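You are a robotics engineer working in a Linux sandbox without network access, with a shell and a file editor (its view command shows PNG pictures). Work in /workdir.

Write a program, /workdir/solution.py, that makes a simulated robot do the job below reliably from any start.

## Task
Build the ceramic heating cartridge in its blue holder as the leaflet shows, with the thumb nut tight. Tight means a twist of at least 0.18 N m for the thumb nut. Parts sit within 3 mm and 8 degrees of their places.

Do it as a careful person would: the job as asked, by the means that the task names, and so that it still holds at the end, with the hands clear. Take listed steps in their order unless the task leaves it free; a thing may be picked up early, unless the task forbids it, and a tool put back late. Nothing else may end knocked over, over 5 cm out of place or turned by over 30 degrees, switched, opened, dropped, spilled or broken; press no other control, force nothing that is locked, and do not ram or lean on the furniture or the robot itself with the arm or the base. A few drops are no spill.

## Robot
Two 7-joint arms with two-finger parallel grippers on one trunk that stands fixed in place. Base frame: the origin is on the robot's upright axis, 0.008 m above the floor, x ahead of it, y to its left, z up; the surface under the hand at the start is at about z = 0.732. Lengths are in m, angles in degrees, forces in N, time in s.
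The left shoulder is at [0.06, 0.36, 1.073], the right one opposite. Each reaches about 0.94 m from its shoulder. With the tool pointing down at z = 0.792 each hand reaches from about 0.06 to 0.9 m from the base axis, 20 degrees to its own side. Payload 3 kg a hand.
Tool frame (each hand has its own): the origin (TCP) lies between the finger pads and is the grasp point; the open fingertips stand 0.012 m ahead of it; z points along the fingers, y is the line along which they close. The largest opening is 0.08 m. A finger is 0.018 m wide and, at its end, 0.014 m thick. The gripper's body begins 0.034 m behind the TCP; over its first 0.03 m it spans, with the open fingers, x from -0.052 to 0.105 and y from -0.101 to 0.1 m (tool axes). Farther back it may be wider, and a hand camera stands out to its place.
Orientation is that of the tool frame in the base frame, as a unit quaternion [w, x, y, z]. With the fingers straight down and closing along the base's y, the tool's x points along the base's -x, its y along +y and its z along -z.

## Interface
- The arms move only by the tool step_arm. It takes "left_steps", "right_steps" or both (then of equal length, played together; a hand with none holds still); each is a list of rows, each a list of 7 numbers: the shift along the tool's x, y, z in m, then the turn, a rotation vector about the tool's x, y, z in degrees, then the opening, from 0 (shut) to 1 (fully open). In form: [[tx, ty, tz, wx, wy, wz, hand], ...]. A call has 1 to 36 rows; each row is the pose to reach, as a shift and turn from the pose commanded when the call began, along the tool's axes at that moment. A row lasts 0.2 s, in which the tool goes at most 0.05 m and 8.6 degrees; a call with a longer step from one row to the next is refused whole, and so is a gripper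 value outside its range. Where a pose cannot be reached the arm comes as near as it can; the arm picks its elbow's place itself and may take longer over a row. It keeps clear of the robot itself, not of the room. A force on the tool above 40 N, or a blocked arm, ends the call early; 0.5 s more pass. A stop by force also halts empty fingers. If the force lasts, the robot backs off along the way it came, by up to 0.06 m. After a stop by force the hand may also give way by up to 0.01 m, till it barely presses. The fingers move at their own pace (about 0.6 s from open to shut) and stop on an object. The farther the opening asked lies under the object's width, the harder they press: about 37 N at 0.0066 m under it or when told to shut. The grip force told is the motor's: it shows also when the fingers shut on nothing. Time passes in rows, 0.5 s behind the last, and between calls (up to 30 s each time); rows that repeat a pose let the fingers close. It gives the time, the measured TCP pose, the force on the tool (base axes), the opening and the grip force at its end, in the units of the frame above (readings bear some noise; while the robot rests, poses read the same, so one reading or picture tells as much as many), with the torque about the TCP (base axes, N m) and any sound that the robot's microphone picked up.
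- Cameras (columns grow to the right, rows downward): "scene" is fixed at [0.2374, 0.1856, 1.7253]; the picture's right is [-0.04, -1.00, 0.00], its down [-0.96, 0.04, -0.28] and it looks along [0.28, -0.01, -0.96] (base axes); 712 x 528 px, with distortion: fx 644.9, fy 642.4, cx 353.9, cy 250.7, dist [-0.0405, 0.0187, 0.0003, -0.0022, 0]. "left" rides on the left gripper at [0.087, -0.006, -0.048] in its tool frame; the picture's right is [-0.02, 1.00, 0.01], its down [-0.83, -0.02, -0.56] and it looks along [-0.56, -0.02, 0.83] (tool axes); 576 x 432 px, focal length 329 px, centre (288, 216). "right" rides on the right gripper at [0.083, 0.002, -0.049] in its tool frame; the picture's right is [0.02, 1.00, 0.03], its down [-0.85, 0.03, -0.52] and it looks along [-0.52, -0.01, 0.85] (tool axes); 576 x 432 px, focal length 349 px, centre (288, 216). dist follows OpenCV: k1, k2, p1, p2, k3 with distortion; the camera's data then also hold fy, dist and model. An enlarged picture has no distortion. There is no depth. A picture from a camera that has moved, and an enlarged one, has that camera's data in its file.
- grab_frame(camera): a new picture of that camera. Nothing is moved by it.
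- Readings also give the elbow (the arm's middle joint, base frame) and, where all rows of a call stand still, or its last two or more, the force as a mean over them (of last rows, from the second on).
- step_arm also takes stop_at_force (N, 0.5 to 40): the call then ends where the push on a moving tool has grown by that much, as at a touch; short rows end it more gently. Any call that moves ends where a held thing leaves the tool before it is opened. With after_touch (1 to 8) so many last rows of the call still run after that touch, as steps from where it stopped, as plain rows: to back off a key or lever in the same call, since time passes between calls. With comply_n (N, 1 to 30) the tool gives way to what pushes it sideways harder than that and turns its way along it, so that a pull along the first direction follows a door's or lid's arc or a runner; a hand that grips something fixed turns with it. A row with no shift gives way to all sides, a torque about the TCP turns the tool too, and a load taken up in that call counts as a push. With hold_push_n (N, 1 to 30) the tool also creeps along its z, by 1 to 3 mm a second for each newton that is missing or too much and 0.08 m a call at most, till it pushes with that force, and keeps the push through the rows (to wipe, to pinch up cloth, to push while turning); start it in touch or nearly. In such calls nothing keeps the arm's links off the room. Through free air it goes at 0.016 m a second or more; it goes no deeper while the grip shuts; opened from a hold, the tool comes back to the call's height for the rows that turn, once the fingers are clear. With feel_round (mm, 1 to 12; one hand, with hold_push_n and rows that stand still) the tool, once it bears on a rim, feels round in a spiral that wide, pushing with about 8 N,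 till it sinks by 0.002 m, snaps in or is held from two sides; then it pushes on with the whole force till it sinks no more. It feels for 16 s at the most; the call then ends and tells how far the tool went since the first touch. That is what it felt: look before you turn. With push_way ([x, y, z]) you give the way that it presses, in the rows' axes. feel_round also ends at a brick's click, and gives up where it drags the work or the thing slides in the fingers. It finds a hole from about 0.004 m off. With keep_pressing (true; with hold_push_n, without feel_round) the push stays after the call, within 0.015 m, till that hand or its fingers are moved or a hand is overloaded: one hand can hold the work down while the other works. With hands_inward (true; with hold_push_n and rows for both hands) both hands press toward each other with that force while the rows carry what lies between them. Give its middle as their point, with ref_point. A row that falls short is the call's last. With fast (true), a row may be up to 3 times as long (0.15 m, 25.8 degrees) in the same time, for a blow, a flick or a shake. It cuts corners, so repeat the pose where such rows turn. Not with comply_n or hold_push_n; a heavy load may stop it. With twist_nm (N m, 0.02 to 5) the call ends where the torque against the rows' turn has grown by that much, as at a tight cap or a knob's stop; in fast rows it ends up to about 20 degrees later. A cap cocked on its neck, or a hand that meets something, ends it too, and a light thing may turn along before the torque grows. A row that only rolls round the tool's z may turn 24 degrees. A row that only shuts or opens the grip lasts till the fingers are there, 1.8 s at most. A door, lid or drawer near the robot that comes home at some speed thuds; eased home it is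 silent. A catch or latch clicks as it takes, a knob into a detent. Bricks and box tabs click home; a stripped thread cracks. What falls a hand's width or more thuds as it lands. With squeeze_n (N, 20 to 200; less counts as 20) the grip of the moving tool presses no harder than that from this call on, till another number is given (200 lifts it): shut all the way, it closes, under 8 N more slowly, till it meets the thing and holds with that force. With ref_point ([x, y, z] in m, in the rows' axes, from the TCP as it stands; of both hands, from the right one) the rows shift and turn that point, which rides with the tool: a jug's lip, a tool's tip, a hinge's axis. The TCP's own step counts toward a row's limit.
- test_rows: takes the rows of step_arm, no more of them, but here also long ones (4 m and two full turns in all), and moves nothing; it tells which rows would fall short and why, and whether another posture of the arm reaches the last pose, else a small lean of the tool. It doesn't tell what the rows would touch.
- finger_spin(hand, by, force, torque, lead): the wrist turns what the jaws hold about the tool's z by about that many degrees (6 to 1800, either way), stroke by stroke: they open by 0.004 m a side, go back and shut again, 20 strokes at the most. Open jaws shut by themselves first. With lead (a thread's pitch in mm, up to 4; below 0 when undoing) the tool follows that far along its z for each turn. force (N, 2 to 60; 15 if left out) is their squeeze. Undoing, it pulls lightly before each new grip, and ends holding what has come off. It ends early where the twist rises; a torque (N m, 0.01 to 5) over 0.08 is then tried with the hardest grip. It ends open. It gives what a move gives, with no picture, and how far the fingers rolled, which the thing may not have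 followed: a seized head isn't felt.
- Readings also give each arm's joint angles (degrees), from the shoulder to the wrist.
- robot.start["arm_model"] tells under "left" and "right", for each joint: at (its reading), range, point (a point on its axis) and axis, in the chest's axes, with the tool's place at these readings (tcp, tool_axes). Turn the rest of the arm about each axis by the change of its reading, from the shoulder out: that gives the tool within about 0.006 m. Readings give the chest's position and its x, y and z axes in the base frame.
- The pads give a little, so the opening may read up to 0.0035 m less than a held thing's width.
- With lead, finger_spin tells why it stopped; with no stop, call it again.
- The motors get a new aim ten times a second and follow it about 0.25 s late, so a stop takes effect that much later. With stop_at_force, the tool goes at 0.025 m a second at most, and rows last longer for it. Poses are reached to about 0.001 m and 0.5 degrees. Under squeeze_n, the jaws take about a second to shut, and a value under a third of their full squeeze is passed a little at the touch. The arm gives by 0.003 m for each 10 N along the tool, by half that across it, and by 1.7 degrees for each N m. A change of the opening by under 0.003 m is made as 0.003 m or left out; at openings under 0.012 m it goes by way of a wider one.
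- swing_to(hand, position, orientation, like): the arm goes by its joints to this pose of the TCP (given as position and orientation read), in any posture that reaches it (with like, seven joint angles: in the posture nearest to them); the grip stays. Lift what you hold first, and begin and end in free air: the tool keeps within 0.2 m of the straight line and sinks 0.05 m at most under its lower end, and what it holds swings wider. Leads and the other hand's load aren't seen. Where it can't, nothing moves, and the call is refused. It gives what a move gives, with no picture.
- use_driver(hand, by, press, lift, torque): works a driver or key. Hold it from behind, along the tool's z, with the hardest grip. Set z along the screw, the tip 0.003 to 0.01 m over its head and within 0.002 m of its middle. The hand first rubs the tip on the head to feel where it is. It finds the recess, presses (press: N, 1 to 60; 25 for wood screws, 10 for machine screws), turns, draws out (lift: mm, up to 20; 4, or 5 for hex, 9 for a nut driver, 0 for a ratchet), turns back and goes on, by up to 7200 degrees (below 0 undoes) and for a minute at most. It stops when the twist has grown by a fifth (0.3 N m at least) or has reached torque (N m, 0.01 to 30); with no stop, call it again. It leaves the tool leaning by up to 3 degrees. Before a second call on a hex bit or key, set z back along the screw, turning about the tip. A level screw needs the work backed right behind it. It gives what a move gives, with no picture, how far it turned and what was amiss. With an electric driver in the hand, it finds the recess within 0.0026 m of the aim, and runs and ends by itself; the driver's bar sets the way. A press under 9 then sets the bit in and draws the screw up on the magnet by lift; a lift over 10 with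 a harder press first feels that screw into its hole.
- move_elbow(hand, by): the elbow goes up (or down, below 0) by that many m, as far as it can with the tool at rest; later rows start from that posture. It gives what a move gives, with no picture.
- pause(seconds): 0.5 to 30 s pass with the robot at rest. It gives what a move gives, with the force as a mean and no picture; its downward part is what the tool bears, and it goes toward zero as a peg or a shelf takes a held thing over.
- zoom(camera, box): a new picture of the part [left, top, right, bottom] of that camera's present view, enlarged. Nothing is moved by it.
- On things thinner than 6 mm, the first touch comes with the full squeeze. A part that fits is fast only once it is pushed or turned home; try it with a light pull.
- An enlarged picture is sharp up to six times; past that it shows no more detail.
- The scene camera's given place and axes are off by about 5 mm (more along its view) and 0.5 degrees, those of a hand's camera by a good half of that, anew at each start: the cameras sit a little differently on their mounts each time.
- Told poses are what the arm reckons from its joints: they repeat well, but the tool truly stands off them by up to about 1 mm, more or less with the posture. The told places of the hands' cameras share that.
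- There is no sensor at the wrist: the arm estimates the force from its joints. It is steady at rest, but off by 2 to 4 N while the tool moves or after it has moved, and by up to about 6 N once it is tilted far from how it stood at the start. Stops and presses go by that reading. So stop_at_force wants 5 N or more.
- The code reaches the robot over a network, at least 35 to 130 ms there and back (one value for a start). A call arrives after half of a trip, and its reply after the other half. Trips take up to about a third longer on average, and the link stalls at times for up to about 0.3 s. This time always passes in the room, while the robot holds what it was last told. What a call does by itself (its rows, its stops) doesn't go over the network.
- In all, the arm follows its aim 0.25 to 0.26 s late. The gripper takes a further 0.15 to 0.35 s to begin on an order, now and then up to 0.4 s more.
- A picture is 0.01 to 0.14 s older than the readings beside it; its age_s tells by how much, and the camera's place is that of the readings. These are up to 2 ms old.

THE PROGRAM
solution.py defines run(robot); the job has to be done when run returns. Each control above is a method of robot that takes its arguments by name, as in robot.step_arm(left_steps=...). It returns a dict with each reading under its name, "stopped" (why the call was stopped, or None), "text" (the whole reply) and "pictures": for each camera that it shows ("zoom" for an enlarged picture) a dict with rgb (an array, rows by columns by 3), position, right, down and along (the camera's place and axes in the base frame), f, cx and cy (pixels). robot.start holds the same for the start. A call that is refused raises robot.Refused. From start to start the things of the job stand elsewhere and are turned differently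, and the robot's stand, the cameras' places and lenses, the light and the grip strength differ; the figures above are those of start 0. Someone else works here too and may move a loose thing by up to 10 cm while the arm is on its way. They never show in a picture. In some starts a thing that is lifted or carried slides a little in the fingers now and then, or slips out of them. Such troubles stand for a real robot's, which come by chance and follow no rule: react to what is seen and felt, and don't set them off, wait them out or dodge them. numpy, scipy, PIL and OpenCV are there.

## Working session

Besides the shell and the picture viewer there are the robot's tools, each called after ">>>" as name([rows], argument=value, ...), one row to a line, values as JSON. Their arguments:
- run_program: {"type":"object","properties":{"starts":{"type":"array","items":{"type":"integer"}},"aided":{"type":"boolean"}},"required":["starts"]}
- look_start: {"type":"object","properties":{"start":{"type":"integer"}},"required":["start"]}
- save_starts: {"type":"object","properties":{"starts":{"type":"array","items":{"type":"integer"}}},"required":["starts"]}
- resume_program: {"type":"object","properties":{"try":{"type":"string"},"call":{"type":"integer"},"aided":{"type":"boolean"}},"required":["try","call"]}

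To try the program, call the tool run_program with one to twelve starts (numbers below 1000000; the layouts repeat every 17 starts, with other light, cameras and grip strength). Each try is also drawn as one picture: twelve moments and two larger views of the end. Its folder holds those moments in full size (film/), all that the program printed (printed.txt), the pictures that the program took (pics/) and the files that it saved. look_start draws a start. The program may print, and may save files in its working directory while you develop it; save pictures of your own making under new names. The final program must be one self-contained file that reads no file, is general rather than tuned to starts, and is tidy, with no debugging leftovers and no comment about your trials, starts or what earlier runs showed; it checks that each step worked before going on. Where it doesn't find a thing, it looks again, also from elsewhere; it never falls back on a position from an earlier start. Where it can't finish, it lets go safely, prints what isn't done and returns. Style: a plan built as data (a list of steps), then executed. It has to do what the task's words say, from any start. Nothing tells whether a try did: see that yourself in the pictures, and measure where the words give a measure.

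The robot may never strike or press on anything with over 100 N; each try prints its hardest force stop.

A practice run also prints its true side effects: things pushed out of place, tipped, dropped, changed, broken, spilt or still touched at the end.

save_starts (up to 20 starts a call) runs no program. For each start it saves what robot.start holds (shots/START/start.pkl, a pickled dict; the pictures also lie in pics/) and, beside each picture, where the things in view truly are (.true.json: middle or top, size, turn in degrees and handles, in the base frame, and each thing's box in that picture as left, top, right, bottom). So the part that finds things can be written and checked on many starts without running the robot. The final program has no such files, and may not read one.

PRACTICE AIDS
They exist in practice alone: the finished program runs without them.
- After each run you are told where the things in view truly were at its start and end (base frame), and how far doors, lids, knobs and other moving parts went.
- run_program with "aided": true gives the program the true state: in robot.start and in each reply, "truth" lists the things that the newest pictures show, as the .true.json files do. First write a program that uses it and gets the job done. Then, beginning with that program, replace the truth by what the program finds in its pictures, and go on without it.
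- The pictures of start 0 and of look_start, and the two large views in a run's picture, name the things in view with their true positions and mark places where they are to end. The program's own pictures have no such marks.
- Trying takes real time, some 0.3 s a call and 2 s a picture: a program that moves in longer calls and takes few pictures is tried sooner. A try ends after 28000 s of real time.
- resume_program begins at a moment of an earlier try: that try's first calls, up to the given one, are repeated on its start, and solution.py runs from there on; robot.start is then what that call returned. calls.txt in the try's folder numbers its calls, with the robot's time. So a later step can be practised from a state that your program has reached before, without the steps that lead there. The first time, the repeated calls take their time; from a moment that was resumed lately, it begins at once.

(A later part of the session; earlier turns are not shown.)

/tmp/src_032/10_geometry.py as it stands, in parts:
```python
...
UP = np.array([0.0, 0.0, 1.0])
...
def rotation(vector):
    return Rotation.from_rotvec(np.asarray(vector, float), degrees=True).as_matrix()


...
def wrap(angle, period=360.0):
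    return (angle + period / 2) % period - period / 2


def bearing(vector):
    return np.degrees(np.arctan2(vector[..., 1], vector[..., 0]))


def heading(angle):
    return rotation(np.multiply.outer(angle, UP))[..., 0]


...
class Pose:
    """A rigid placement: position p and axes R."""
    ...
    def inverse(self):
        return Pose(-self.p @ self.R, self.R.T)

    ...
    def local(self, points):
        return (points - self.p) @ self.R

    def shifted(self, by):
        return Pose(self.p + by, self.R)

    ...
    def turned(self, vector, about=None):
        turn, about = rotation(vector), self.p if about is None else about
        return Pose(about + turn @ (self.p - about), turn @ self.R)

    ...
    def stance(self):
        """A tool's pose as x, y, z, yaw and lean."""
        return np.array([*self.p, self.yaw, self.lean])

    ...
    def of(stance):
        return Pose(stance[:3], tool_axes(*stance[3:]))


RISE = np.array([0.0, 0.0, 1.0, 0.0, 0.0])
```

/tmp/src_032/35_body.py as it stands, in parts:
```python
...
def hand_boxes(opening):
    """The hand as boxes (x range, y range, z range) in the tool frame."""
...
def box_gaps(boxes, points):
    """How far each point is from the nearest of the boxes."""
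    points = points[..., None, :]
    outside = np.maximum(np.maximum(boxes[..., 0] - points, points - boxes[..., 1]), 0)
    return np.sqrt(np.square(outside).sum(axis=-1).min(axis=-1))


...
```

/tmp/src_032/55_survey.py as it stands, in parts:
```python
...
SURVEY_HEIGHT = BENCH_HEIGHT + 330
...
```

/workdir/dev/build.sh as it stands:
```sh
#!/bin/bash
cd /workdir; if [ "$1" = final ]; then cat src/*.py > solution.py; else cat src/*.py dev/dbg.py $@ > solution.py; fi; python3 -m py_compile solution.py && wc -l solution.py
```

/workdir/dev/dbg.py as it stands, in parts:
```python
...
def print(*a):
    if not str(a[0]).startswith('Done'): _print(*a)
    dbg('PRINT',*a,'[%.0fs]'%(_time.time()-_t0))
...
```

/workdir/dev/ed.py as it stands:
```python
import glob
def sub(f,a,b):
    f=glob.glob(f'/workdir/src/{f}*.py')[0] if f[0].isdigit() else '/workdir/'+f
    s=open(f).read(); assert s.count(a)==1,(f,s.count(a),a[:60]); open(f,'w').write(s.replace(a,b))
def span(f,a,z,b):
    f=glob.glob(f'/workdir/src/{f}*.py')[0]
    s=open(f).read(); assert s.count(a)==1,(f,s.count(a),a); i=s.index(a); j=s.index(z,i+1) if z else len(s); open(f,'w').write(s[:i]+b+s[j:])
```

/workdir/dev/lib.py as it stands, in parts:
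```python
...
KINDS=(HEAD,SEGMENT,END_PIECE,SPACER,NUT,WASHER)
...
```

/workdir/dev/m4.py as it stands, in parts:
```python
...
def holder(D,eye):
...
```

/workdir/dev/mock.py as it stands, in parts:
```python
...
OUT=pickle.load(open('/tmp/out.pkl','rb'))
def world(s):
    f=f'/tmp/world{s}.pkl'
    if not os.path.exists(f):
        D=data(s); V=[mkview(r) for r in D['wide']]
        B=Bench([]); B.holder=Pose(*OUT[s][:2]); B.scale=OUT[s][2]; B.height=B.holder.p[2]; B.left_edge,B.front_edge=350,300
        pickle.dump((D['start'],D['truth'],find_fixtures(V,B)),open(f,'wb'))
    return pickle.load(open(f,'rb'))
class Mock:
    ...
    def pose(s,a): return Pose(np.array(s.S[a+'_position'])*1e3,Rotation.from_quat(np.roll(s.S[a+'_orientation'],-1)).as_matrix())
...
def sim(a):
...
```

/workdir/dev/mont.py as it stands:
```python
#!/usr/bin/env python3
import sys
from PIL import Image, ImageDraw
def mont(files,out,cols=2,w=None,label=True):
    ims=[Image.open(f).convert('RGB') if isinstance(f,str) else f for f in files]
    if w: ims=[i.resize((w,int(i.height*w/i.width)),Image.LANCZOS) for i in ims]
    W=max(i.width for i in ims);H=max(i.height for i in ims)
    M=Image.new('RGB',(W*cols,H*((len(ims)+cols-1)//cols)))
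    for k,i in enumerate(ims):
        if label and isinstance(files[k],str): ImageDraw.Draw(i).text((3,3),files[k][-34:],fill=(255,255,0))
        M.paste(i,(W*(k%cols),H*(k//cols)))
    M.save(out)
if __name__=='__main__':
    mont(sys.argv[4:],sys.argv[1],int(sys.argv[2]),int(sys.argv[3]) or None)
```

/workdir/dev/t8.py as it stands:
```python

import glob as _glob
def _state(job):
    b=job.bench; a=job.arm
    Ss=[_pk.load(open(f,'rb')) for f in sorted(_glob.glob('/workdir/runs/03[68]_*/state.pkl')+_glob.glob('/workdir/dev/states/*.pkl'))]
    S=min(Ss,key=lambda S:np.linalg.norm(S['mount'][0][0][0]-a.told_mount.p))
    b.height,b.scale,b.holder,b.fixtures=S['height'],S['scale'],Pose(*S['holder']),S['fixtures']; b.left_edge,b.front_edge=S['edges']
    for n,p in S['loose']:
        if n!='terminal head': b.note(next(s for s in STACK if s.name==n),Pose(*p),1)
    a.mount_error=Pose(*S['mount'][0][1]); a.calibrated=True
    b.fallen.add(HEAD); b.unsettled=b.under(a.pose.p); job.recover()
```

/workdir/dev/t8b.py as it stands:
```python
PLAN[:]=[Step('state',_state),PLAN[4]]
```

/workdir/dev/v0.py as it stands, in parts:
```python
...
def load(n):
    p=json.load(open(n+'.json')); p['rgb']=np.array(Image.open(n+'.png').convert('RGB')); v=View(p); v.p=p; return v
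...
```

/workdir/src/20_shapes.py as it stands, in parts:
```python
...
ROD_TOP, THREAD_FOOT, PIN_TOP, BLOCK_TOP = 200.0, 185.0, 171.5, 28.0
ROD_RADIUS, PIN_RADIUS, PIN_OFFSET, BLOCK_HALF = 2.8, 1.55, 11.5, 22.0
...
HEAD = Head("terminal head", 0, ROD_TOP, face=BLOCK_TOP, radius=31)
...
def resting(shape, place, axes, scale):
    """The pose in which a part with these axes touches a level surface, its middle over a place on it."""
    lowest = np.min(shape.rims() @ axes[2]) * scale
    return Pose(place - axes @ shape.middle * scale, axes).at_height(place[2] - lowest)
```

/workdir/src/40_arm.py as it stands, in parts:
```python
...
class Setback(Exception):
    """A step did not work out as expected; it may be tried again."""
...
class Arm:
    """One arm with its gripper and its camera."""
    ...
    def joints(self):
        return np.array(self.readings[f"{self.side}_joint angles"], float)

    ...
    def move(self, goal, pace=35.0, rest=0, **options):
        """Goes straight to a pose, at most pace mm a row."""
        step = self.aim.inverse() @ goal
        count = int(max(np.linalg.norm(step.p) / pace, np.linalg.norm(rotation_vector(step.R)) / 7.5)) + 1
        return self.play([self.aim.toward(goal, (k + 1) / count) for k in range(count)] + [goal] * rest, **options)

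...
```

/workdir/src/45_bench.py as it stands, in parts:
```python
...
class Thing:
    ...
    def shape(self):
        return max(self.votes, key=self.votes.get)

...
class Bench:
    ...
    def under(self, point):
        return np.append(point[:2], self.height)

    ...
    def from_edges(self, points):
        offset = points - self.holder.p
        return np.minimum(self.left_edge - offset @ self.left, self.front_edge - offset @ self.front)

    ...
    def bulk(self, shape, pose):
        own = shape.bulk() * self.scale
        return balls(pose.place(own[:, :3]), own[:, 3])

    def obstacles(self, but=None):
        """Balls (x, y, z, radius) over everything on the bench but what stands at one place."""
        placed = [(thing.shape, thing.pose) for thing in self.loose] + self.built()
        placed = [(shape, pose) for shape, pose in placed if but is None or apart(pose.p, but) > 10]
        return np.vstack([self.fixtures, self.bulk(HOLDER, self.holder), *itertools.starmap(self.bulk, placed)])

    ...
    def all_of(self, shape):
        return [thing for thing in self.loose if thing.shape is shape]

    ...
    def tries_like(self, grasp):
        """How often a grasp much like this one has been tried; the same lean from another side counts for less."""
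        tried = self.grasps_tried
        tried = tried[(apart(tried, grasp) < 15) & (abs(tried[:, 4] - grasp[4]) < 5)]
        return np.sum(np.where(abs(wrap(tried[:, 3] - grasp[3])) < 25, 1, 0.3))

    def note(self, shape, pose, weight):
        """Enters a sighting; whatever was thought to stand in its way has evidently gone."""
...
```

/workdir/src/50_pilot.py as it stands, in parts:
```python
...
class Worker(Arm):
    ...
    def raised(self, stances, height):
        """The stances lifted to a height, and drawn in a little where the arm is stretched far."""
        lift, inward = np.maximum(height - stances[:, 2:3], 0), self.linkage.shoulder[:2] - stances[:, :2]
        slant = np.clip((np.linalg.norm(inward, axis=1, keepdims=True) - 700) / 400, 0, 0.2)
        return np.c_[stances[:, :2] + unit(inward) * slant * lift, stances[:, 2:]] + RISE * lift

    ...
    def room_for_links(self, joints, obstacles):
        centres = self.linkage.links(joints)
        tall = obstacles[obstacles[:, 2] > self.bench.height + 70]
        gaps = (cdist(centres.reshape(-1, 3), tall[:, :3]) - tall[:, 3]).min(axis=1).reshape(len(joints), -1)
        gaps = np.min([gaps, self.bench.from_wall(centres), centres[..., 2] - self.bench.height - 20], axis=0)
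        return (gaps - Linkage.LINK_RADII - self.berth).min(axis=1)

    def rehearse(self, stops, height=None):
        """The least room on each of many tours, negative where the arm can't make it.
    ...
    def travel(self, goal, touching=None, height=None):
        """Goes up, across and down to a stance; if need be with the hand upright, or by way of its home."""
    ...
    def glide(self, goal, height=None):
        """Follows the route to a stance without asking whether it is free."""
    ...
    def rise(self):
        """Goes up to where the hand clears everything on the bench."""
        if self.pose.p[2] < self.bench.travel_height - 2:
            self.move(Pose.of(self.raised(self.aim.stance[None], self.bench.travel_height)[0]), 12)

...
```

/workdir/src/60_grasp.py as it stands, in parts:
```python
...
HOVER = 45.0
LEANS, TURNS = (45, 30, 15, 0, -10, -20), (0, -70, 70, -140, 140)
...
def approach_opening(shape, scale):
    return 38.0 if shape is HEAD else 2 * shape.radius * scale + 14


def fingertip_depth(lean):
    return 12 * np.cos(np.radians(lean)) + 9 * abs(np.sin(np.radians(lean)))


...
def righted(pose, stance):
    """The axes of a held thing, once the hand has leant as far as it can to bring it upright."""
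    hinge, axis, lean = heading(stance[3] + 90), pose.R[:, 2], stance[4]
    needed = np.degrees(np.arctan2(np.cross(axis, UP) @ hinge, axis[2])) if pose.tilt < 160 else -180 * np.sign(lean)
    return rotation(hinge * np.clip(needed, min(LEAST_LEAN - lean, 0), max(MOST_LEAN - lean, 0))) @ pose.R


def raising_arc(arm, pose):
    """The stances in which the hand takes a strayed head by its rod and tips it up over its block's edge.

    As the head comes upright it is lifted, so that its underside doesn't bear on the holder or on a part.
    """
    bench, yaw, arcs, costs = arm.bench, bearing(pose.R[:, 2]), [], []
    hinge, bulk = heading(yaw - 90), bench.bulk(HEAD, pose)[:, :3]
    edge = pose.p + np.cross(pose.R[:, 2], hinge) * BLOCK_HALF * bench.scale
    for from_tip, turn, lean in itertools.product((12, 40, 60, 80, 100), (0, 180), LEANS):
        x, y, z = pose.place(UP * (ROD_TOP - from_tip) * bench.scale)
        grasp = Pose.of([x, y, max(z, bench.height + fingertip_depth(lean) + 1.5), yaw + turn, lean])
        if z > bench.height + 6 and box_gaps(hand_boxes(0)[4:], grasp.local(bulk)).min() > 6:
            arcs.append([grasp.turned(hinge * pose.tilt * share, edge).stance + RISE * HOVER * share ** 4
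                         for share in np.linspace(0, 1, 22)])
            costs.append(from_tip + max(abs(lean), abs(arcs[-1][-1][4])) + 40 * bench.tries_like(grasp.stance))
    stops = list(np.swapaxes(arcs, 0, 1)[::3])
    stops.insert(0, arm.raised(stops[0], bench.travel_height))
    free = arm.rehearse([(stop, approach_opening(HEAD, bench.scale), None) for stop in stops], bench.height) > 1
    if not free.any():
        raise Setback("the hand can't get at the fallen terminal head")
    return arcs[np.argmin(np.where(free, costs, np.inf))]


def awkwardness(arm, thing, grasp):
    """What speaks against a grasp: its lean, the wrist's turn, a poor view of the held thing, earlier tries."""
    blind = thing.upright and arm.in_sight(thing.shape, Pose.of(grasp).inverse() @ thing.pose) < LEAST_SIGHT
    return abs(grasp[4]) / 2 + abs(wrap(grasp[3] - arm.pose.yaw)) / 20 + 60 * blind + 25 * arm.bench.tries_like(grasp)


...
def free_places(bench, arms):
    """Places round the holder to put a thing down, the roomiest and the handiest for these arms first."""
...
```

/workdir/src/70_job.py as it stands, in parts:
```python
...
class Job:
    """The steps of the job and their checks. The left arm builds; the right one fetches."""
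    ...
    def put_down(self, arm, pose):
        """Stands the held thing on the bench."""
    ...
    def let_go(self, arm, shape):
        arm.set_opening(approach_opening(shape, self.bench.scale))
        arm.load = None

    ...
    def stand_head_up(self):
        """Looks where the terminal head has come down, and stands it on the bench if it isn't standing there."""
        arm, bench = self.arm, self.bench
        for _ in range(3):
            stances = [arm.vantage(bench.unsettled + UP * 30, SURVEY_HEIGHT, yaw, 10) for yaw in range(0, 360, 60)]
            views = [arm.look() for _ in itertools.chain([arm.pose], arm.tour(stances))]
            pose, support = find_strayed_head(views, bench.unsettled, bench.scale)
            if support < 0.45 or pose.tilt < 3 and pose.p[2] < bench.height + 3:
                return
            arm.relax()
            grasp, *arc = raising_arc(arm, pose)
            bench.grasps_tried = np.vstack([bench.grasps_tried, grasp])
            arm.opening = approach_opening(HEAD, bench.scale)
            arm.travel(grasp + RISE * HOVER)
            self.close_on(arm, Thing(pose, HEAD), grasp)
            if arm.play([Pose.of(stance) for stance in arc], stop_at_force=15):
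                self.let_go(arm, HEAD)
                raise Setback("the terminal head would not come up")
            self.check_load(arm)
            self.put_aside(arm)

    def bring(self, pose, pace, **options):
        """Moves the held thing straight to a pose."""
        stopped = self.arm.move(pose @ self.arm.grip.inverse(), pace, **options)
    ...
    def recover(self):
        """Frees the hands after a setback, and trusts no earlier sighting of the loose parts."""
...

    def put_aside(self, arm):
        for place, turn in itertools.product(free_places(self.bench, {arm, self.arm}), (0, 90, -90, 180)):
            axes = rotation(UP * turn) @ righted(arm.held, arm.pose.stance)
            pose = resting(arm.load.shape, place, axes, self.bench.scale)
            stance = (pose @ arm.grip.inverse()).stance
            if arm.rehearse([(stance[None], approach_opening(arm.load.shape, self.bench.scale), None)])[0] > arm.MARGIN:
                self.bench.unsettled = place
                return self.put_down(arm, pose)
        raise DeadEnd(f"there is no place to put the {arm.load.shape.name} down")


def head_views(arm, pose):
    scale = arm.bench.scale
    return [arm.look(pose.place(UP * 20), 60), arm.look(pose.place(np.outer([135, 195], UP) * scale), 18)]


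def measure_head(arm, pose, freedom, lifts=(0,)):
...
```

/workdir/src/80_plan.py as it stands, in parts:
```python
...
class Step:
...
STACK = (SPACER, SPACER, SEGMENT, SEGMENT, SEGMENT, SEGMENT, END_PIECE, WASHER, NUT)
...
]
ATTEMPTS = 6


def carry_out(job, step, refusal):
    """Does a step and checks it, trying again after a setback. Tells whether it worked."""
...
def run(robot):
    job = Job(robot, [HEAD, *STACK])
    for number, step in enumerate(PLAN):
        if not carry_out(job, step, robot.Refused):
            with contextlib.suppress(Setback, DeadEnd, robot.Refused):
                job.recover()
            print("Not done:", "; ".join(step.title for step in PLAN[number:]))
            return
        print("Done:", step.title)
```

```bash
cd /workdir && cat dev/lib.py | head -30; ls /tmp/out.pkl /tmp/world10.pkl; cat > /tmp/pa.py <<'E'
src=open('/workdir/dev/mock.py').read().split("def sim(a)")[0]
exec(src)
S=pickle.load(open('/workdir/runs/051_start1011/state.pkl','rb'))
R=Mock(S['readings']); J=Job(R,[HEAD,*STACK]); b=J.bench; a=J.arm
b.height,b.scale,b.holder,b.fixtures=S['height'],S['scale'],Pose(*S['holder']),S['fixtures']; b.left_edge,b.front_edge=S['edges']
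for n,p in S['loose']: b.note(next(s for s in STACK if s.name==n),Pose(*p),1)
print(a.pose.stance,a.joints,a.linkage.limits)
held=Pose(a.pose.p-UP*159,rotation(UP*-13)); a.grip=a.pose.inverse()@held
print('here',a.rehearse([(a.pose.stance[None]+RISE,38,None)]), a.room_for_links(a.joints[None],np.vstack([b.obstacles(),a.partner.bulk()])))
for place in free_places(b,{a})[:20]+[b.under(held.p)]:
    st=np.array([(Pose(place,rotation(UP*t)@held.R)@a.grip.inverse()).stance for t in range(-180,180,30)])
    print(place.round(),np.array([a.rehearse([(s[None],38,None)])[0] for s in st]).round())
E
python3 /tmp/pa.py
```

```text
import glob,pickle,sys,time
exec(''.join(open(f).read() for f in sorted(glob.glob('/workdir/src/*.py'))))
from PIL import Image
KINDS=(HEAD,SEGMENT,END_PIECE,SPACER,NUT,WASHER)
sys.path.insert(0,'/workdir/dev')
from mont import mont
np.set_printoptions(precision=2,suppress=True,linewidth=200)
Pose.__repr__=lambda s:f"<{s.p.round(2)} yaw {s.yaw:.1f} z {s.R[:,2].round(3)}>"
def data(s): return pickle.load(open(sorted(glob.glob(f'/workdir/runs/*_start{s}/data.pkl'))[-1],'rb'))
def mkview(rec,err=None):
    pic,p,R,w=rec[:4]; v=View(pic,camera_pose(pic)@(err or Pose())); P=Pose(p,R)
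    for side in (-1,1):
        inner=side*(w/2-.5)
        v.hide(P.place(np.vstack([box_corners((-10,10),(inner,inner+side*16),(-9,13)),box_corners((-12,12),(inner+side*8,inner+side*30),(-36,))])))
    return v
def overlay(view,shape,pose,scale,text='',im=None):
    if im is None: im=np.clip(view.rgb*(1.3 if view.rgb.mean()<90 else 1),0,255).astype(np.uint8)
    P,_=view.outline(shape,pose,scale)
    for u,s in zip(view.project(P),view.shows(P)):
        if np.abs(u).max()<5000: cv2.circle(im,tuple(np.round(u).astype(int).tolist()),1,(0,255,0) if s else (255,0,0),-1)
    cv2.putText(im,text,(4,im.shape[0]-8),0,0.6,(0,255,255),2)
    return im
def recs(run):
    """the recognise calls of a run: (n, view, place, scale)"""
    import re,json,os
    d=f'/workdir/runs/{run}/'
    if os.path.exists(d+'recs.pkl'):
        f=open(d+'recs.pkl','rb')
        while f.peek(1):
            c=pickle.load(f); v=View(dict(rgb=cv2.imdecode(c['png'],1),f=c['f'],cx=c['c'][0]+.5,cy=c['c'][1]+.5),Pose(c['p'],c['R']))
/tmp/out.pkl
/tmp/world10.pkl
[622.6  151.2  984.9   74.63 -96.19] [ 96.   87.3 -77.4  99.1 -11.2  73.8 105.4] [[-164.  -99. -164.    6. -164.  -33. -209.]
 [ 164.   99.  164.  174.  164.  179.  119.]]
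here [8.79] [108.34]
[607. 308. 730.] [ -99.  -99.  -99.  -99.  -99.  -99.   -0.    3. -222. -218. -245. -289.]
[614. 269. 730.] [ -99.  -99.  -99.  -99.  -99.  -99.    1.    2. -279. -409. -213. -284.]
[555. 247. 730.] [-163.  -99.  -99.  -99.  -99.  -99.    0.    4. -189. -210. -422. -211.]
[477. -50. 730.] [ -99.  -99.  -99.  -99.   -3.    1.    1.  -99.  -99. -178.  -99.  -99.]
[535. 282. 730.] [-185.  -99.  -99.  -99.  -99.  -99.   -1.    5. -247. -213. -214. -220.]
[621. 229. 730.] [ -99.  -99.  -99.  -99.  -99.   -2.    2.    1. -159. -179. -157.  -99.]
[507. -24. 730.] [ -99.  -99.  -99.  -99.  -99.    1.    2. -171.  -99. -180.  -99.  -99.]
[575. 213. 730.] [ -99.  -99.  -99.  -99.  -99.   -2.    2.    2. -195. -318. -338. -169.]
[538.   2. 730.] [ -99.  -99.  -99.  -99.  -99.   -0.    2. -127. -400. -231. -107.  -99.]
[575. -30. 730.] [-99. -99. -99. -99. -99.   2.  -2. -99. -99. -99. -99. -99.]
[477. 233. 730.] [-178.  -99.  -99.  -99.  -99.   -3.   -1.    5. -196. -201. -206. -211.]
[555. -64. 730.] [ -99.  -99.  -99.  -99.   -3.    2.  -99. -241. -153.  -99.  -99.  -99.]
[535. -99. 730.] [ -99.  -99.  -99.  -99.   -2.    2.  -99. -229.  -99.  -99.  -99.  -99.]
[683. 308. 730.] [ -99.  -99.  -99.  -99.  -99.  -99.    1.   -1. -131. -309. -201. -121.]
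[507. 207. 730.] [-193.  -99.  -99.  -99.  -99.   -2.    0.    5. -188. -188. -189. -194.]
[438. 167. 730.] [-173.  -99.  -99.  -99.  -99.   -1.    0. -175. -175. -179. -182. -184.]
[621. -46. 730.] [-99. -99. -99. -99. -99.   1. -99. -99. -99. -99. -99. -99.]
[752.   2. 730.] [ -99.  -99.  -99.  -99.  -99.   -3.  -99. -344. -225.  -99. -112.  -99.]
[783. -24. 730.] [ -99.  -99.  -99.  -99.  -99.  -99.  -99. -283. -125.  -99.  -99. -346.]
[777. 139. 730.] [ -99.  -99.  -99.  -99.  -99.  -99.  -99.  -99. -298. -258. -188.  -99.]
[623. 151. 730.] [ -99.  -99.  -99.  -99.  -99.  -99.    3. -323. -207. -209.  -99.  -99.]
```

```bash
cd /workdir && grep -n "find_strayed\|CHAOS\|PRINT" runs/051_start1013/log.txt | cut -c1-220; grep -n -B1 CHAOS runs/051_start101[13]/log.txt | cut -c1-100; cat > /tmp/pb.py <<'E'
src=open('/workdir/dev/mock.py').read().split("def sim(a)")[0]
exec(src)
S=pickle.load(open('/workdir/runs/051_start1013/state.pkl','rb'))
R=Mock(S['readings']); J=Job(R,[HEAD,*STACK]); b=J.bench; a=J.arm
b.height,b.scale,b.holder,b.fixtures=S['height'],S['scale'],Pose(*S['holder']),S['fixtures']; b.left_edge,b.front_edge=S['edges']
for n,p in S['loose']: b.note(next(s for s in STACK if s.name==n),Pose(*p),1)
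print(b.holder,S['edges'],[(t.shape.name,t.pose.p.round()) for t in b.loose])
E
python3 /tmp/pb.py; python3 dev/mont.py /tmp/m.jpg 3 500 $(ls runs/051_start1013/fit$(grep -m1 -o 'fit#[0-9]* find_strayed' runs/051_start1013/log.txt | grep -o '[0-9]*' | xargs printf %03d)_*.jpg)
```

```text
5:PRINT Done: find the holder [7s]
61:PRINT Done: survey the bench [39s]
105:PRINT Done: find the parts [76s]
149:PRINT Done: calibrate the camera from close by [103s]
170:CHAOS 62.05162476819292 [ 457.1  260.  1025.3]
180:  fit#105 find_strayed_head terminal head <[418.81 268.4  777.17] yaw 67.9 tilt 96.9> sup 0.71 moved [ 15.89 -24.98  20.32] [0.16, 0.16, 0.33, 0.31, 0.55, 0.71]
182:PRINT Trouble with 'seat the terminal head in the holder': the hand can't get at the fallen terminal head [152s]
190:  fit#106 find_strayed_head terminal head <[418.15 269.41 775.27] yaw 76.1 tilt 96.4> sup 0.59 moved [27.65 -6.53 14.1 ] [0.13, 0.16, 0.25, 0.26, 0.48, 0.59]
191:PRINT Trouble with 'seat the terminal head in the holder': the hand can't get at the fallen terminal head [178s]
394:  fit#282 find_strayed_head terminal head <[413.73 273.43 767.07] yaw -49.4 tilt 87.5> sup 0.53 moved [ 5.62 -7.98  8.55] [0.32, 0.3, 0.41, 0.25, 0.48, 0.53]
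395:PRINT Trouble with 'seat the terminal head in the holder': the hand can't get at the fallen terminal head [341s]
398:  fit#283 find_strayed_head terminal head <[418.91 267.2  779.54] yaw -109.4 tilt 97.3> sup 0.82 moved [ 48.   -21.25  25.45] [0.37, 0.32, 0.44, 0.39, 0.61, 0.82]
399:PRINT Trouble with 'seat the terminal head in the holder': the hand can't get at the fallen terminal head [348s]
402:  fit#284 find_strayed_head terminal head <[419.04 266.66 780.18] yaw -107.6 tilt 97.2> sup 0.80 moved [-50.63  78.26  23.51] [0.24, 0.14, 0.43, 0.36, 0.62, 0.8]
403:PRINT Trouble with 'seat the terminal head in the holder': the hand can't get at the fallen terminal head [354s]
405:PRINT Not done: seat the terminal head in the holder [356s]
runs/051_start1011/log.txt-154-#126 t=142.4 l step_arm n=3  p=[621.5 145.9 986.5] yaw -17.2 lean -0.
runs/051_start1011/log.txt:155:CHAOS 58.81211822411142 [621.5 145.9 986.5]
--
runs/051_start1013/log.txt-169-#137 t=162.6 l step_arm n=3  p=[ 457.1  260.  1025.3] yaw 50.3 lean 3
runs/051_start1013/log.txt:170:CHAOS 62.05162476819292 [ 457.1  260.  1025.3]
<[509.7  226.35 749.04] yaw 95.3 z [0. 0. 1.]> (np.float64(348.0), np.float64(300.0)) [('wound segment', array([668., 504., 749.])), ('wound segment', array([453., 421., 749.])), ('white spacer', array([341., 171., 749.])), ('brown end piece', array([483., -58., 749.])), ('thumb nut', array([561., -59., 749.])), ('white spacer', array([595.,  26., 749.])), ('thick washer', array([625., 297., 749.])), ('wound segment', array([594., 339., 749.])), ('wound segment', array([543., 398., 749.]))]
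```

View /tmp/m.jpg

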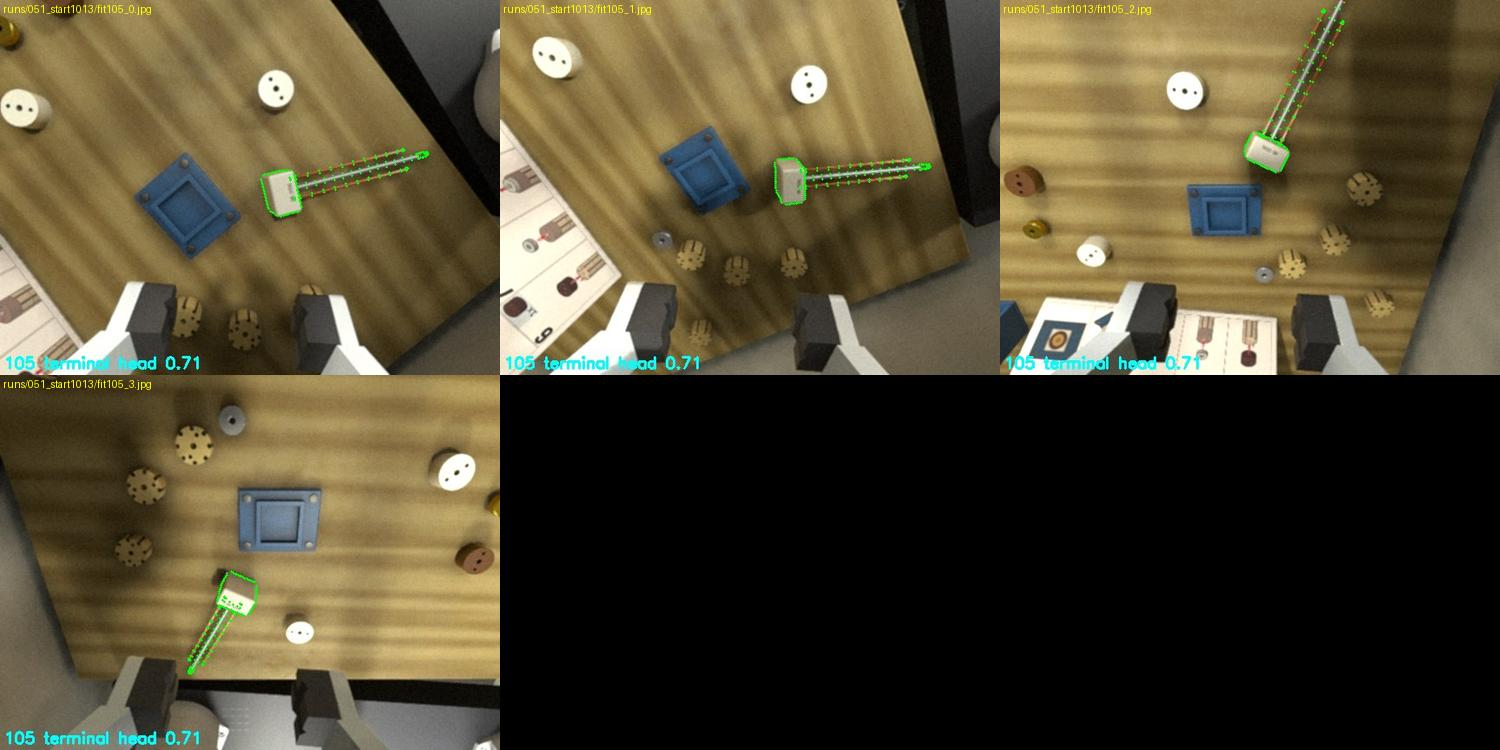

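```bash
cd /workdir && cat > dev/evraise.py <<'E'
"""coverage of raising a lying head, perfect vision"""
exec(open('/workdir/dev/mock.py').read().split("def sim(a)")[0])
def sim(a):
    s,seed=a; start,T,F=world(s); R=Mock(start); R.w=6; J=Job(R,[HEAD,*STACK]); B=J.bench; rng=np.random.default_rng(seed*100+s)
    B.holder=Pose(*OUT[s][:2]); B.scale=OUT[s][2]; B.height=B.holder.p[2]; B.left_edge,B.front_edge=350,300; B.fixtures=F
    for t in T:
        for k in KINDS:
            if k.name==t['name']: B.note(k,Pose(np.array(t['centre'])*1e3,rotation(UP*t['yaw'])),1)
    h=B.all_of(HEAD)[0]; B.loose.remove(h)
    for _ in range(200):
        p=B.holder.p+(h.pose.p-B.holder.p)*rng.uniform(0,1)+heading(rng.uniform(0,360))*40; d=rng.uniform(0,360)
        pose=Pose(B.under(p)+UP*25,rotation(UP*d)@rotation(np.array([0,96,0]))@rotation(UP*90*rng.integers(2)))
        O=B.obstacles(); K=B.bulk(HEAD,pose)
        if (cdist(K[:,:3],O[:,:3])-O[:,3]-K[:,3:]).min()>-8 and B.from_edges(K[:,:3]).min()>-20: break
    globals()['find_strayed_head']=lambda *a,L=[(pose,0),(pose,1)]:L.pop(); Arm.look=lambda *a:None
    J.helper.glide(J.helper.home,SURVEY_HEIGHT); J.arm.glide(np.array([*B.holder.p[:2],1060,-40,0]),1060); B.unsettled=B.under(p); t0=time.time()
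    try: J.stand_head_up(); r='ok' if B.all_of(HEAD) else 'last resort'
    except (Setback,DeadEnd) as e: r=str(e)
    if r!='ok' or R.bad: print(a,p.round(),round(d),r,R.bad,'%.0fs'%(time.time()-t0),flush=True)
    return r
if __name__=='__main__':
    with Pool(2) as P: print(Counter(P.map(sim,[(s,int(k)) for k in sys.argv[1:] for s in range(10,27)],1)))
E
OMP_NUM_THREADS=1 python3 dev/evraise.py 0 1 2 3
```

```text
(10, 0) [346. 378. 751.] 298 the hand can't get at the fallen terminal head 0 0s
(12, 0) [415. 227. 738.] 169 the hand can't get at the fallen terminal head 0 0s
(13, 0) [613. 402. 750.] 186 the hand can't get at the fallen terminal head 0 0s
(14, 0) [545. 314. 744.] 253 the hand can't get at the fallen terminal head 0 0s
(20, 0) [625. 339. 750.] 162 the hand can't get at the fallen terminal head 0 0s
(21, 0) [707. 332. 734.] 152 the hand can't get at the fallen terminal head 0 0s
(24, 0) [628. 164. 747.] 207 the hand can't get at the fallen terminal head 0 0s
(25, 0) [613. 262. 727.] 81 the hand can't get at the fallen terminal head 0 0s
(26, 0) [574. 406. 749.] 24 the hand can't get at the fallen terminal head 0 0s
(10, 1) [300. 333. 751.] 257 the hand can't get at the fallen terminal head 0 0s
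(23, 0) [511. 392. 743.] 195 there is no place to put the terminal head down 0 2s
(12, 1) [436. 207. 738.] 286 the hand can't get at the fallen terminal head 0 0s
(14, 1) [596. 304. 744.] 156 the hand can't get at the fallen terminal head 0 0s
(15, 1) [557. 509. 744.] 196 the hand can't get at the fallen terminal head 0 0s
(16, 1) [681.  69. 734.] 338 the hand can't get at the fallen terminal head 0 0s
(17, 1) [571. 312. 733.] 201 the hand can't get at the fallen terminal head 0 0s
(18, 1) [457. 315. 740.] 316 the hand can't get at the fallen terminal head 0 0s
(20, 1) [591. 275. 750.] 196 the hand can't get at the fallen terminal head 0 0s
(21, 1) [710. 330. 734.] 151 the hand can't get at the fallen terminal head 0 0s
(22, 1) [669. 308. 754.] 136 the hand can't get at the fallen terminal head 0 0s
(24, 1) [721. 214. 747.] 64 the hand can't get at the fallen terminal head 0 0s
(26, 1) [511. 457. 749.] 45 the hand can't get at the fallen terminal head 0 0s
(10, 2) [361. 275. 751.] 149 the hand can't get at the fallen terminal head 0 0s
(11, 2) [462. 531. 743.] 29 the hand can't get at the fallen terminal head 0 0s
(12, 2) [420. 254. 738.] 174 the hand can't get at the fallen terminal head 0 0s
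(13, 2) [616. 313. 750.] 146 the hand can't get at the fallen terminal head 0 0s
(14, 2) [612. 227. 744.] 318 the hand can't get at the fallen terminal head 0 0s
(15, 2) [618. 507. 744.] 164 the hand can't get at the fallen terminal head 0 0s
(16, 2) [728.  97. 734.] 37 the hand can't get at the fallen terminal head 0 0s
(19, 2) [493. 223. 735.] 292 the hand can't get at the fallen terminal head 0 0s
(20, 2) [653. 392. 750.] 323 the hand can't get at the fallen terminal head 0 0s
(22, 2) [692. 300. 754.] 200 the hand can't get at the fallen terminal head 0 0s
(24, 2) [675. 238. 747.] 221 the hand can't get at the fallen terminal head 0 0s
(23, 2) [487. 458. 743.] 243 the hand can't get at the fallen terminal head 0 0s
(25, 2) [562. 217. 727.] 359 the hand can't get at the fallen terminal head 0 0s
(10, 3) [453. 276. 751.] 242 the hand can't get at the fallen terminal head 0 0s
(11, 3) [415. 572. 743.] 40 the hand can't get at the fallen terminal head 0 0s
(12, 3) [409. 246. 738.] 202 the hand can't get at the fallen terminal head 0 0s
(15, 3) [621. 527. 744.] 115 the hand can't get at the fallen terminal head 0 0s
(16, 3) [743. 140. 734.] 286 the hand can't get at the fallen terminal head 0 0s
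(18, 3) [494. 260. 740.] 343 the hand can't get at the fallen terminal head 0 0s
(21, 3) [704. 320. 734.] 174 the hand can't get at the fallen terminal head 0 0s
(20, 3) [621. 302. 750.] 73 there is no place to put the terminal head down 0 2s
(24, 3) [625. 141. 747.] 130 the hand can't get at the fallen terminal head 0 0s
(25, 3) [588. 189. 727.] 192 the hand can't get at the fallen terminal head 0 0s
(26, 3) [555. 319. 749.] 164 the hand can't get at the fallen terminal head 0 0s
Counter({"the hand can't get at the fallen terminal head": 44, 'ok': 22, 'there is no place to put the terminal head down': 2})
```

```bash
cd /workdir && python3 - <<'E'
import sys; sys.path.insert(0,'dev')
from ed import *
span('60','def raising_arc','def awkwardness','''def raising_arc(arm, pose):
    """The stances in which the hand takes a strayed head by its rod and tips it up over its block's edge.

    On the way the head may swivel round to suit the arm. As it comes upright it is lifted, so that its
    underside doesn't bear on the holder or on a part.
    """
    bench, yaw, holds = arm.bench, bearing(pose.R[:, 2]), []
    hinge, bulk = heading(yaw - 90), bench.bulk(HEAD, pose)[:, :3]
    edge = pose.p + np.cross(pose.R[:, 2], hinge) * BLOCK_HALF * bench.scale
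    for from_tip, turn, lean in itertools.product((12, 40, 60, 80, 100), (0, 180), LEANS):
        x, y, z = pose.place(UP * (ROD_TOP - from_tip) * bench.scale)
        grasp = Pose.of([x, y, max(z, bench.height + fingertip_depth(lean) + 1.5), yaw + turn, lean])
        if z > bench.height + 6 and box_gaps(hand_boxes(0)[4:], grasp.local(bulk)).min() > 6:
            holds.append((grasp, from_tip + 40 * bench.tries_like(grasp.stance)))
    for swivel in (0, 45, -45, 90, -90, 135, -135, 180, -180):
        arcs = np.array([[grasp.turned(hinge * pose.tilt * share, edge).turned(UP * swivel * share, edge).stance
                          + RISE * HOVER * share ** 4 for share in np.linspace(0, 1, 33)] for grasp, _ in holds])
        stops = [arm.raised(arcs[:, 0], bench.travel_height), *arcs.swapaxes(0, 1)[::4]]
        free = arm.rehearse([(stop, approach_opening(HEAD, bench.scale), None) for stop in stops], bench.height) > 1
        costs = np.array([cost for _, cost in holds]) + abs(arcs[..., 4]).max(axis=1)
        if free.any():
            return arcs[np.argmin(np.where(free, costs, np.inf))]
    raise Setback("the hand can't get at the fallen terminal head")


''')
span('70','    def put_aside','def head_views','''    def put_aside(self, arm):
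        """Stands the held thing on a free place; if there is no way to one, on whatever is under it."""
        bench, shape, axes = self.bench, arm.load.shape, righted(arm.held, arm.pose.stance)
        opening, places = approach_opening(shape, bench.scale), free_places(bench, {arm, self.arm})[:12]
        for wanted, place, turn in itertools.product((arm.MARGIN, 0), places, (0, 30, -30, 90, -90, 180)):
            pose = resting(shape, place, rotation(UP * turn) @ axes, bench.scale)
            if arm.rehearse([((pose @ arm.grip.inverse()).stance[None], opening, None)])[0] > wanted:
                bench.unsettled = place
                return self.put_down(arm, pose)
        bench.unsettled = bench.under(arm.held.p)
        arm.move(arm.aim.shifted(bench.unsettled - arm.held.p), 4, stop_at_force=6)
        self.let_go(arm, shape)
        arm.rise()


''')
E
OMP_NUM_THREADS=1 python3 dev/evraise.py 0 1 2 3
```

```text
(10, 0) [346. 378. 751.] 298 last resort 0 5s
(12, 0) [415. 227. 738.] 169 the hand can't get at the fallen terminal head 0 4s
(23, 0) [511. 392. 743.] 195 last resort 0 3s
(25, 0) [613. 262. 727.] 81 the hand can't get at the fallen terminal head 0 2s
(10, 1) [300. 333. 751.] 257 the hand can't get at the fallen terminal head 0 1s
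(16, 1) [681.  69. 734.] 338 the hand can't get at the fallen terminal head 0 2s
(18, 1) [457. 315. 740.] 316 last resort 0 1s
(24, 1) [721. 214. 747.] 64 the hand can't get at the fallen terminal head 0 1s
(26, 1) [511. 457. 749.] 45 the hand can't get at the fallen terminal head 0 1s
(10, 2) [361. 275. 751.] 149 the hand can't get at the fallen terminal head 0 1s
(12, 2) [420. 254. 738.] 174 the hand can't get at the fallen terminal head 0 1s
(16, 2) [728.  97. 734.] 37 the hand can't get at the fallen terminal head 0 2s
(24, 2) [675. 238. 747.] 221 last resort 0 5s
(11, 3) [415. 572. 743.] 40 the hand can't get at the fallen terminal head 0 1s
(10, 3) [453. 276. 751.] 242 last resort 0 4s
(12, 3) [409. 246. 738.] 202 the hand can't get at the fallen terminal head 0 3s
(16, 3) [743. 140. 734.] 286 the hand can't get at the fallen terminal head 0 1s
(15, 3) [621. 527. 744.] 115 the hand can't get at the fallen terminal head 0 2s
(20, 3) [621. 302. 750.] 73 last resort 0 3s
Counter({'ok': 49, "the hand can't get at the fallen terminal head": 13, 'last resort': 6})
```

```bash
cd /workdir && python3 - <<'E'
import sys; sys.path.insert(0,'dev')
from ed import *
sub('60','''    for swivel in (0, 45, -45, 90, -90, 135, -135, 180, -180):
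''','''    outward = wrap(bearing(edge - arm.linkage.shoulder) - yaw)
    for swivel in sorted(range(-180, 181, 30), key=lambda swivel: abs(wrap(swivel - outward)) + abs(swivel) / 2):
''')
E
OMP_NUM_THREADS=1 python3 dev/evraise.py 0 1 2 3; sed -i 's/    J.helper.glide(J.helper.home,SURVEY_HEIGHT); J.arm.glide(np.array(\[\*B.holder.p\[:2\],1060,-40,0\]),1060); B.unsettled/    J.arm.berth=float(os.environ.get("BERTH",8)); J.helper.glide(J.helper.home,SURVEY_HEIGHT); J.arm.glide(np.array([*B.holder.p[:2],1060,-40,0]),1060); B.unsettled/' dev/evraise.py; BERTH=-4 OMP_NUM_THREADS=1 python3 dev/evraise.py 0 1 2 3
```

```text
(11, 0) [471. 428. 743.] 99 last resort 2 1s
(10, 0) [346. 378. 751.] 298 last resort 0 5s
(12, 0) [415. 227. 738.] 169 the hand can't get at the fallen terminal head 0 6s
(18, 0) [453. 284. 740.] 232 last resort 2 1s
(20, 0) [625. 339. 750.] 162 last resort 0 3s
(23, 0) [511. 392. 743.] 195 last resort 0 3s
(25, 0) [613. 262. 727.] 81 the hand can't get at the fallen terminal head 0 2s
(10, 1) [300. 333. 751.] 257 the hand can't get at the fallen terminal head 0 2s
(11, 1) [498. 513. 743.] 150 last resort 0 3s
(13, 1) [582. 283. 750.] 52 last resort 8 1s
(16, 1) [681.  69. 734.] 338 the hand can't get at the fallen terminal head 0 3s
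(18, 1) [457. 315. 740.] 316 last resort 0 1s
(20, 1) [591. 275. 750.] 196 last resort 1 1s
(21, 1) [710. 330. 734.] 151 last resort 0 2s
(23, 1) [484. 422. 743.] 83 last resort 41 1s
(22, 1) [669. 308. 754.] 136 last resort 0 3s
(24, 1) [721. 214. 747.] 64 the hand can't get at the fallen terminal head 0 1s
(25, 1) [539. 248. 727.] 140 last resort 1 1s
(26, 1) [511. 457. 749.] 45 the hand can't get at the fallen terminal head 0 2s
(10, 2) [361. 275. 751.] 149 the hand can't get at the fallen terminal head 0 2s
(12, 2) [420. 254. 738.] 174 the hand can't get at the fallen terminal head 0 2s
(16, 2) [728.  97. 734.] 37 the hand can't get at the fallen terminal head 0 3s
(21, 2) [661. 252. 734.] 108 last resort 0 3s
(24, 2) [675. 238. 747.] 221 last resort 0 4s
(11, 3) [415. 572. 743.] 40 the hand can't get at the fallen terminal head 0 2s
(10, 3) [453. 276. 751.] 242 last resort 0 3s
(12, 3) [409. 246. 738.] 202 the hand can't get at the fallen terminal head 0 4s
(14, 3) [536. 294. 744.] 37 last resort 0 3s
(16, 3) [743. 140. 734.] 286 the hand can't get at the fallen terminal head 0 1s
(15, 3) [621. 527. 744.] 115 the hand can't get at the fallen terminal head 0 3s
(19, 3) [533. 207. 735.] 240 last resort 0 2s
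(20, 3) [621. 302. 750.] 73 last resort 0 3s
(22, 3) [567. 218. 754.] 99 last resort 7 1s
(23, 3) [550. 469. 743.] 160 the left arm has no free way to [524. 468. 928.] 1 1s
Counter({'ok': 34, 'last resort': 20, "the hand can't get at the fallen terminal head": 13, 'the left arm has no free way to [524. 468. 928.]': 1})
(11, 0) [471. 428. 743.] 99 last resort 2 1s
(10, 0) [346. 378. 751.] 298 last resort 0 4s
(13, 0) [613. 402. 750.] 186 last resort 0 1s
(12, 0) [415. 227. 738.] 169 the hand can't get at the fallen terminal head 0 6s
(18, 0) [453. 284. 740.] 232 last resort 2 1s
(20, 0) [625. 339. 750.] 162 last resort 0 3s
(25, 0) [613. 262. 727.] 81 the hand can't get at the fallen terminal head 0 2s
(10, 1) [300. 333. 751.] 257 the hand can't get at the fallen terminal head 0 2s
(13, 1) [582. 283. 750.] 52 last resort 8 1s
(16, 1) [681.  69. 734.] 338 the hand can't get at the fallen terminal head 0 3s
(18, 1) [457. 315. 740.] 316 last resort 0 2s
(20, 1) [591. 275. 750.] 196 last resort 1 1s
(21, 1) [710. 330. 734.] 151 last resort 0 2s
(23, 1) [484. 422. 743.] 83 last resort 41 1s
(25, 1) [539. 248. 727.] 140 last resort 1 1s
(24, 1) [721. 214. 747.] 64 the hand can't get at the fallen terminal head 0 2s
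(26, 1) [511. 457. 749.] 45 the hand can't get at the fallen terminal head 0 2s
(10, 2) [361. 275. 751.] 149 the hand can't get at the fallen terminal head 0 2s
(12, 2) [420. 254. 738.] 174 the hand can't get at the fallen terminal head 0 6s
(16, 2) [728.  97. 734.] 37 last resort 0 3s
(11, 3) [415. 572. 743.] 40 the hand can't get at the fallen terminal head 0 1s
(12, 3) [409. 246. 738.] 202 last resort 4 1s
(14, 3) [536. 294. 744.] 37 last resort 0 3s
(15, 3) [621. 527. 744.] 115 the hand can't get at the fallen terminal head 0 3s
(16, 3) [743. 140. 734.] 286 the hand can't get at the fallen terminal head 0 1s
(20, 3) [621. 302. 750.] 73 last resort 0 3s
(21, 3) [704. 320. 734.] 174 last resort 0 4s
(22, 3) [567. 218. 754.] 99 last resort 7 1s
(23, 3) [550. 469. 743.] 160 the left arm has no free way to [524. 468. 928.] 1 1s
Counter({'ok': 39, 'last resort': 17, "the hand can't get at the fallen terminal head": 11, 'the left arm has no free way to [524. 468. 928.]': 1})
```

```bash
cd /workdir && grep -n "outward\|for swivel" src/60_grasp.py && python3 - <<'E'
import sys; sys.path.insert(0,'dev')
from ed import *
sub('60','''    outward = wrap(bearing(edge - arm.linkage.shoulder) - yaw)
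    for swivel in sorted(range(-180, 181, 30), key=lambda swivel: abs(wrap(swivel - outward)) + abs(swivel) / 2):
''','''    for swivel in sorted(range(-180, 181, 45), key=abs):
''')
E
OMP_NUM_THREADS=1 python3 dev/evraise.py 0 1 2 3 | tail -1;  BERTH=-4 OMP_NUM_THREADS=1 python3 dev/evraise.py 0 1 2 3
```

```text
82:    outward = wrap(bearing(edge - arm.linkage.shoulder) - yaw)
83:    for swivel in sorted(range(-180, 181, 30), key=lambda swivel: abs(wrap(swivel - outward)) + abs(swivel) / 2):
Counter({'ok': 49, "the hand can't get at the fallen terminal head": 13, 'last resort': 6})
(10, 0) [346. 378. 751.] 298 last resort 0 4s
(12, 0) [415. 227. 738.] 169 the hand can't get at the fallen terminal head 0 4s
(25, 0) [613. 262. 727.] 81 the hand can't get at the fallen terminal head 0 2s
(10, 1) [300. 333. 751.] 257 the hand can't get at the fallen terminal head 0 1s
(16, 1) [681.  69. 734.] 338 the hand can't get at the fallen terminal head 0 2s
(18, 1) [457. 315. 740.] 316 last resort 0 1s
(24, 1) [721. 214. 747.] 64 the hand can't get at the fallen terminal head 0 1s
(26, 1) [511. 457. 749.] 45 the hand can't get at the fallen terminal head 0 1s
(10, 2) [361. 275. 751.] 149 the hand can't get at the fallen terminal head 0 1s
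(12, 2) [420. 254. 738.] 174 the hand can't get at the fallen terminal head 0 4s
(16, 2) [728.  97. 734.] 37 last resort 0 3s
(11, 3) [415. 572. 743.] 40 the hand can't get at the fallen terminal head 0 1s
(12, 3) [409. 246. 738.] 202 last resort 0 3s
(16, 3) [743. 140. 734.] 286 the hand can't get at the fallen terminal head 0 1s
(15, 3) [621. 527. 744.] 115 the hand can't get at the fallen terminal head 0 3s
(20, 3) [621. 302. 750.] 73 last resort 0 3s
Counter({'ok': 52, "the hand can't get at the fallen terminal head": 11, 'last resort': 5})
```

```bash
cd /workdir && python3 - <<'E'
import sys; sys.path.insert(0,'dev')
from ed import *
sub('70','''                self.put_aside(arm)
            if arm is self.helper and self.bench.holder:
                arm.travel(arm.home)
''','''                self.put_aside(arm)
        if self.bench.holder:
            self.helper.travel(self.helper.home)
''')
sub('80','''            with contextlib.suppress(Setback, DeadEnd, robot.Refused):
                job.recover()
''','''            carry_out(job, LET_GO, robot.Refused)
''')
sub('80','''ATTEMPTS = 6
''','''LET_GO = Step("let go and lift the hands", Job.recover)
ATTEMPTS = 6
''')
E
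mkdir -p dev/states; cp runs/051_start1011/state.pkl dev/states/1011.pkl; cp runs/051_start1013/state.pkl dev/states/1013.pkl; dev/build.sh dev/t8.py dev/t8b.py
```

```text
2139 solution.py
```

>>> resume_program(try="051_start1011", call=126, aided=true)

```text
start 1011: the program ran to its end; ended at 306 s after 131 calls; force stops 0; side effects: none; picture: runs/052_start1011/film.png
truly, at the start (base frame, m): terminal head middle [0.567, 0.274, 0.828], turned -10.0 degrees; white spacer middle [0.462, 0.064, 0.741], turned -59.0 degrees; white spacer middle [0.63, -0.21, 0.741], turned 171.0 degrees; wound segment middle [0.564, 0.13, 0.741], turned 173.0 degrees; wound segment middle [0.725, 0.244, 0.741], turned 87.0 degrees; wound segment middle [0.698, -0.064, 0.741], turned -144.0 degrees; wound segment middle [0.791, 0.077, 0.741], turned -16.0 degrees; brown end piece middle [0.503, 0.137, 0.739], turned -27.0 degrees; thick washer middle [0.763, 0.199, 0.734], turned 50.0 degrees; thumb nut middle [0.624, -0.126, 0.739], turned 80.0 degrees; copper short element middle [0.814, -0.36, 0.796], turned -97.0 degrees; round cover middle [0.702, -0.549, 0.894], turned -97.0 degrees
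truly, at the end (base frame, m): terminal head middle [0.645, 0.092, 0.836], turned 83.0 degrees; white spacer middle [0.462, 0.064, 0.741], turned -59.0 degrees; white spacer middle [0.63, -0.21, 0.741], turned 171.0 degrees; wound segment middle [0.564, 0.13, 0.741], turned 173.0 degrees; wound segment middle [0.725, 0.244, 0.741], turned 87.0 degrees; wound segment middle [0.698, -0.064, 0.741], turned -144.0 degrees; wound segment middle [0.791, 0.077, 0.741], turned -16.0 degrees; thick washer middle [0.763, 0.199, 0.734], turned 50.0 degrees; thumb nut middle [0.624, -0.126, 0.739], turned 80.0 degrees; round cover middle [0.702, -0.549, 0.894], turned -97.0 degrees; cartridge leaflet middle [0.968, 0.07, 0.871], turned -96.0 degrees; small boiler middle [0.713, -0.55, 0.805], turned -97.0 degrees
Trouble with 'seat the terminal head in the holder': the terminal head is not in the fingers
```

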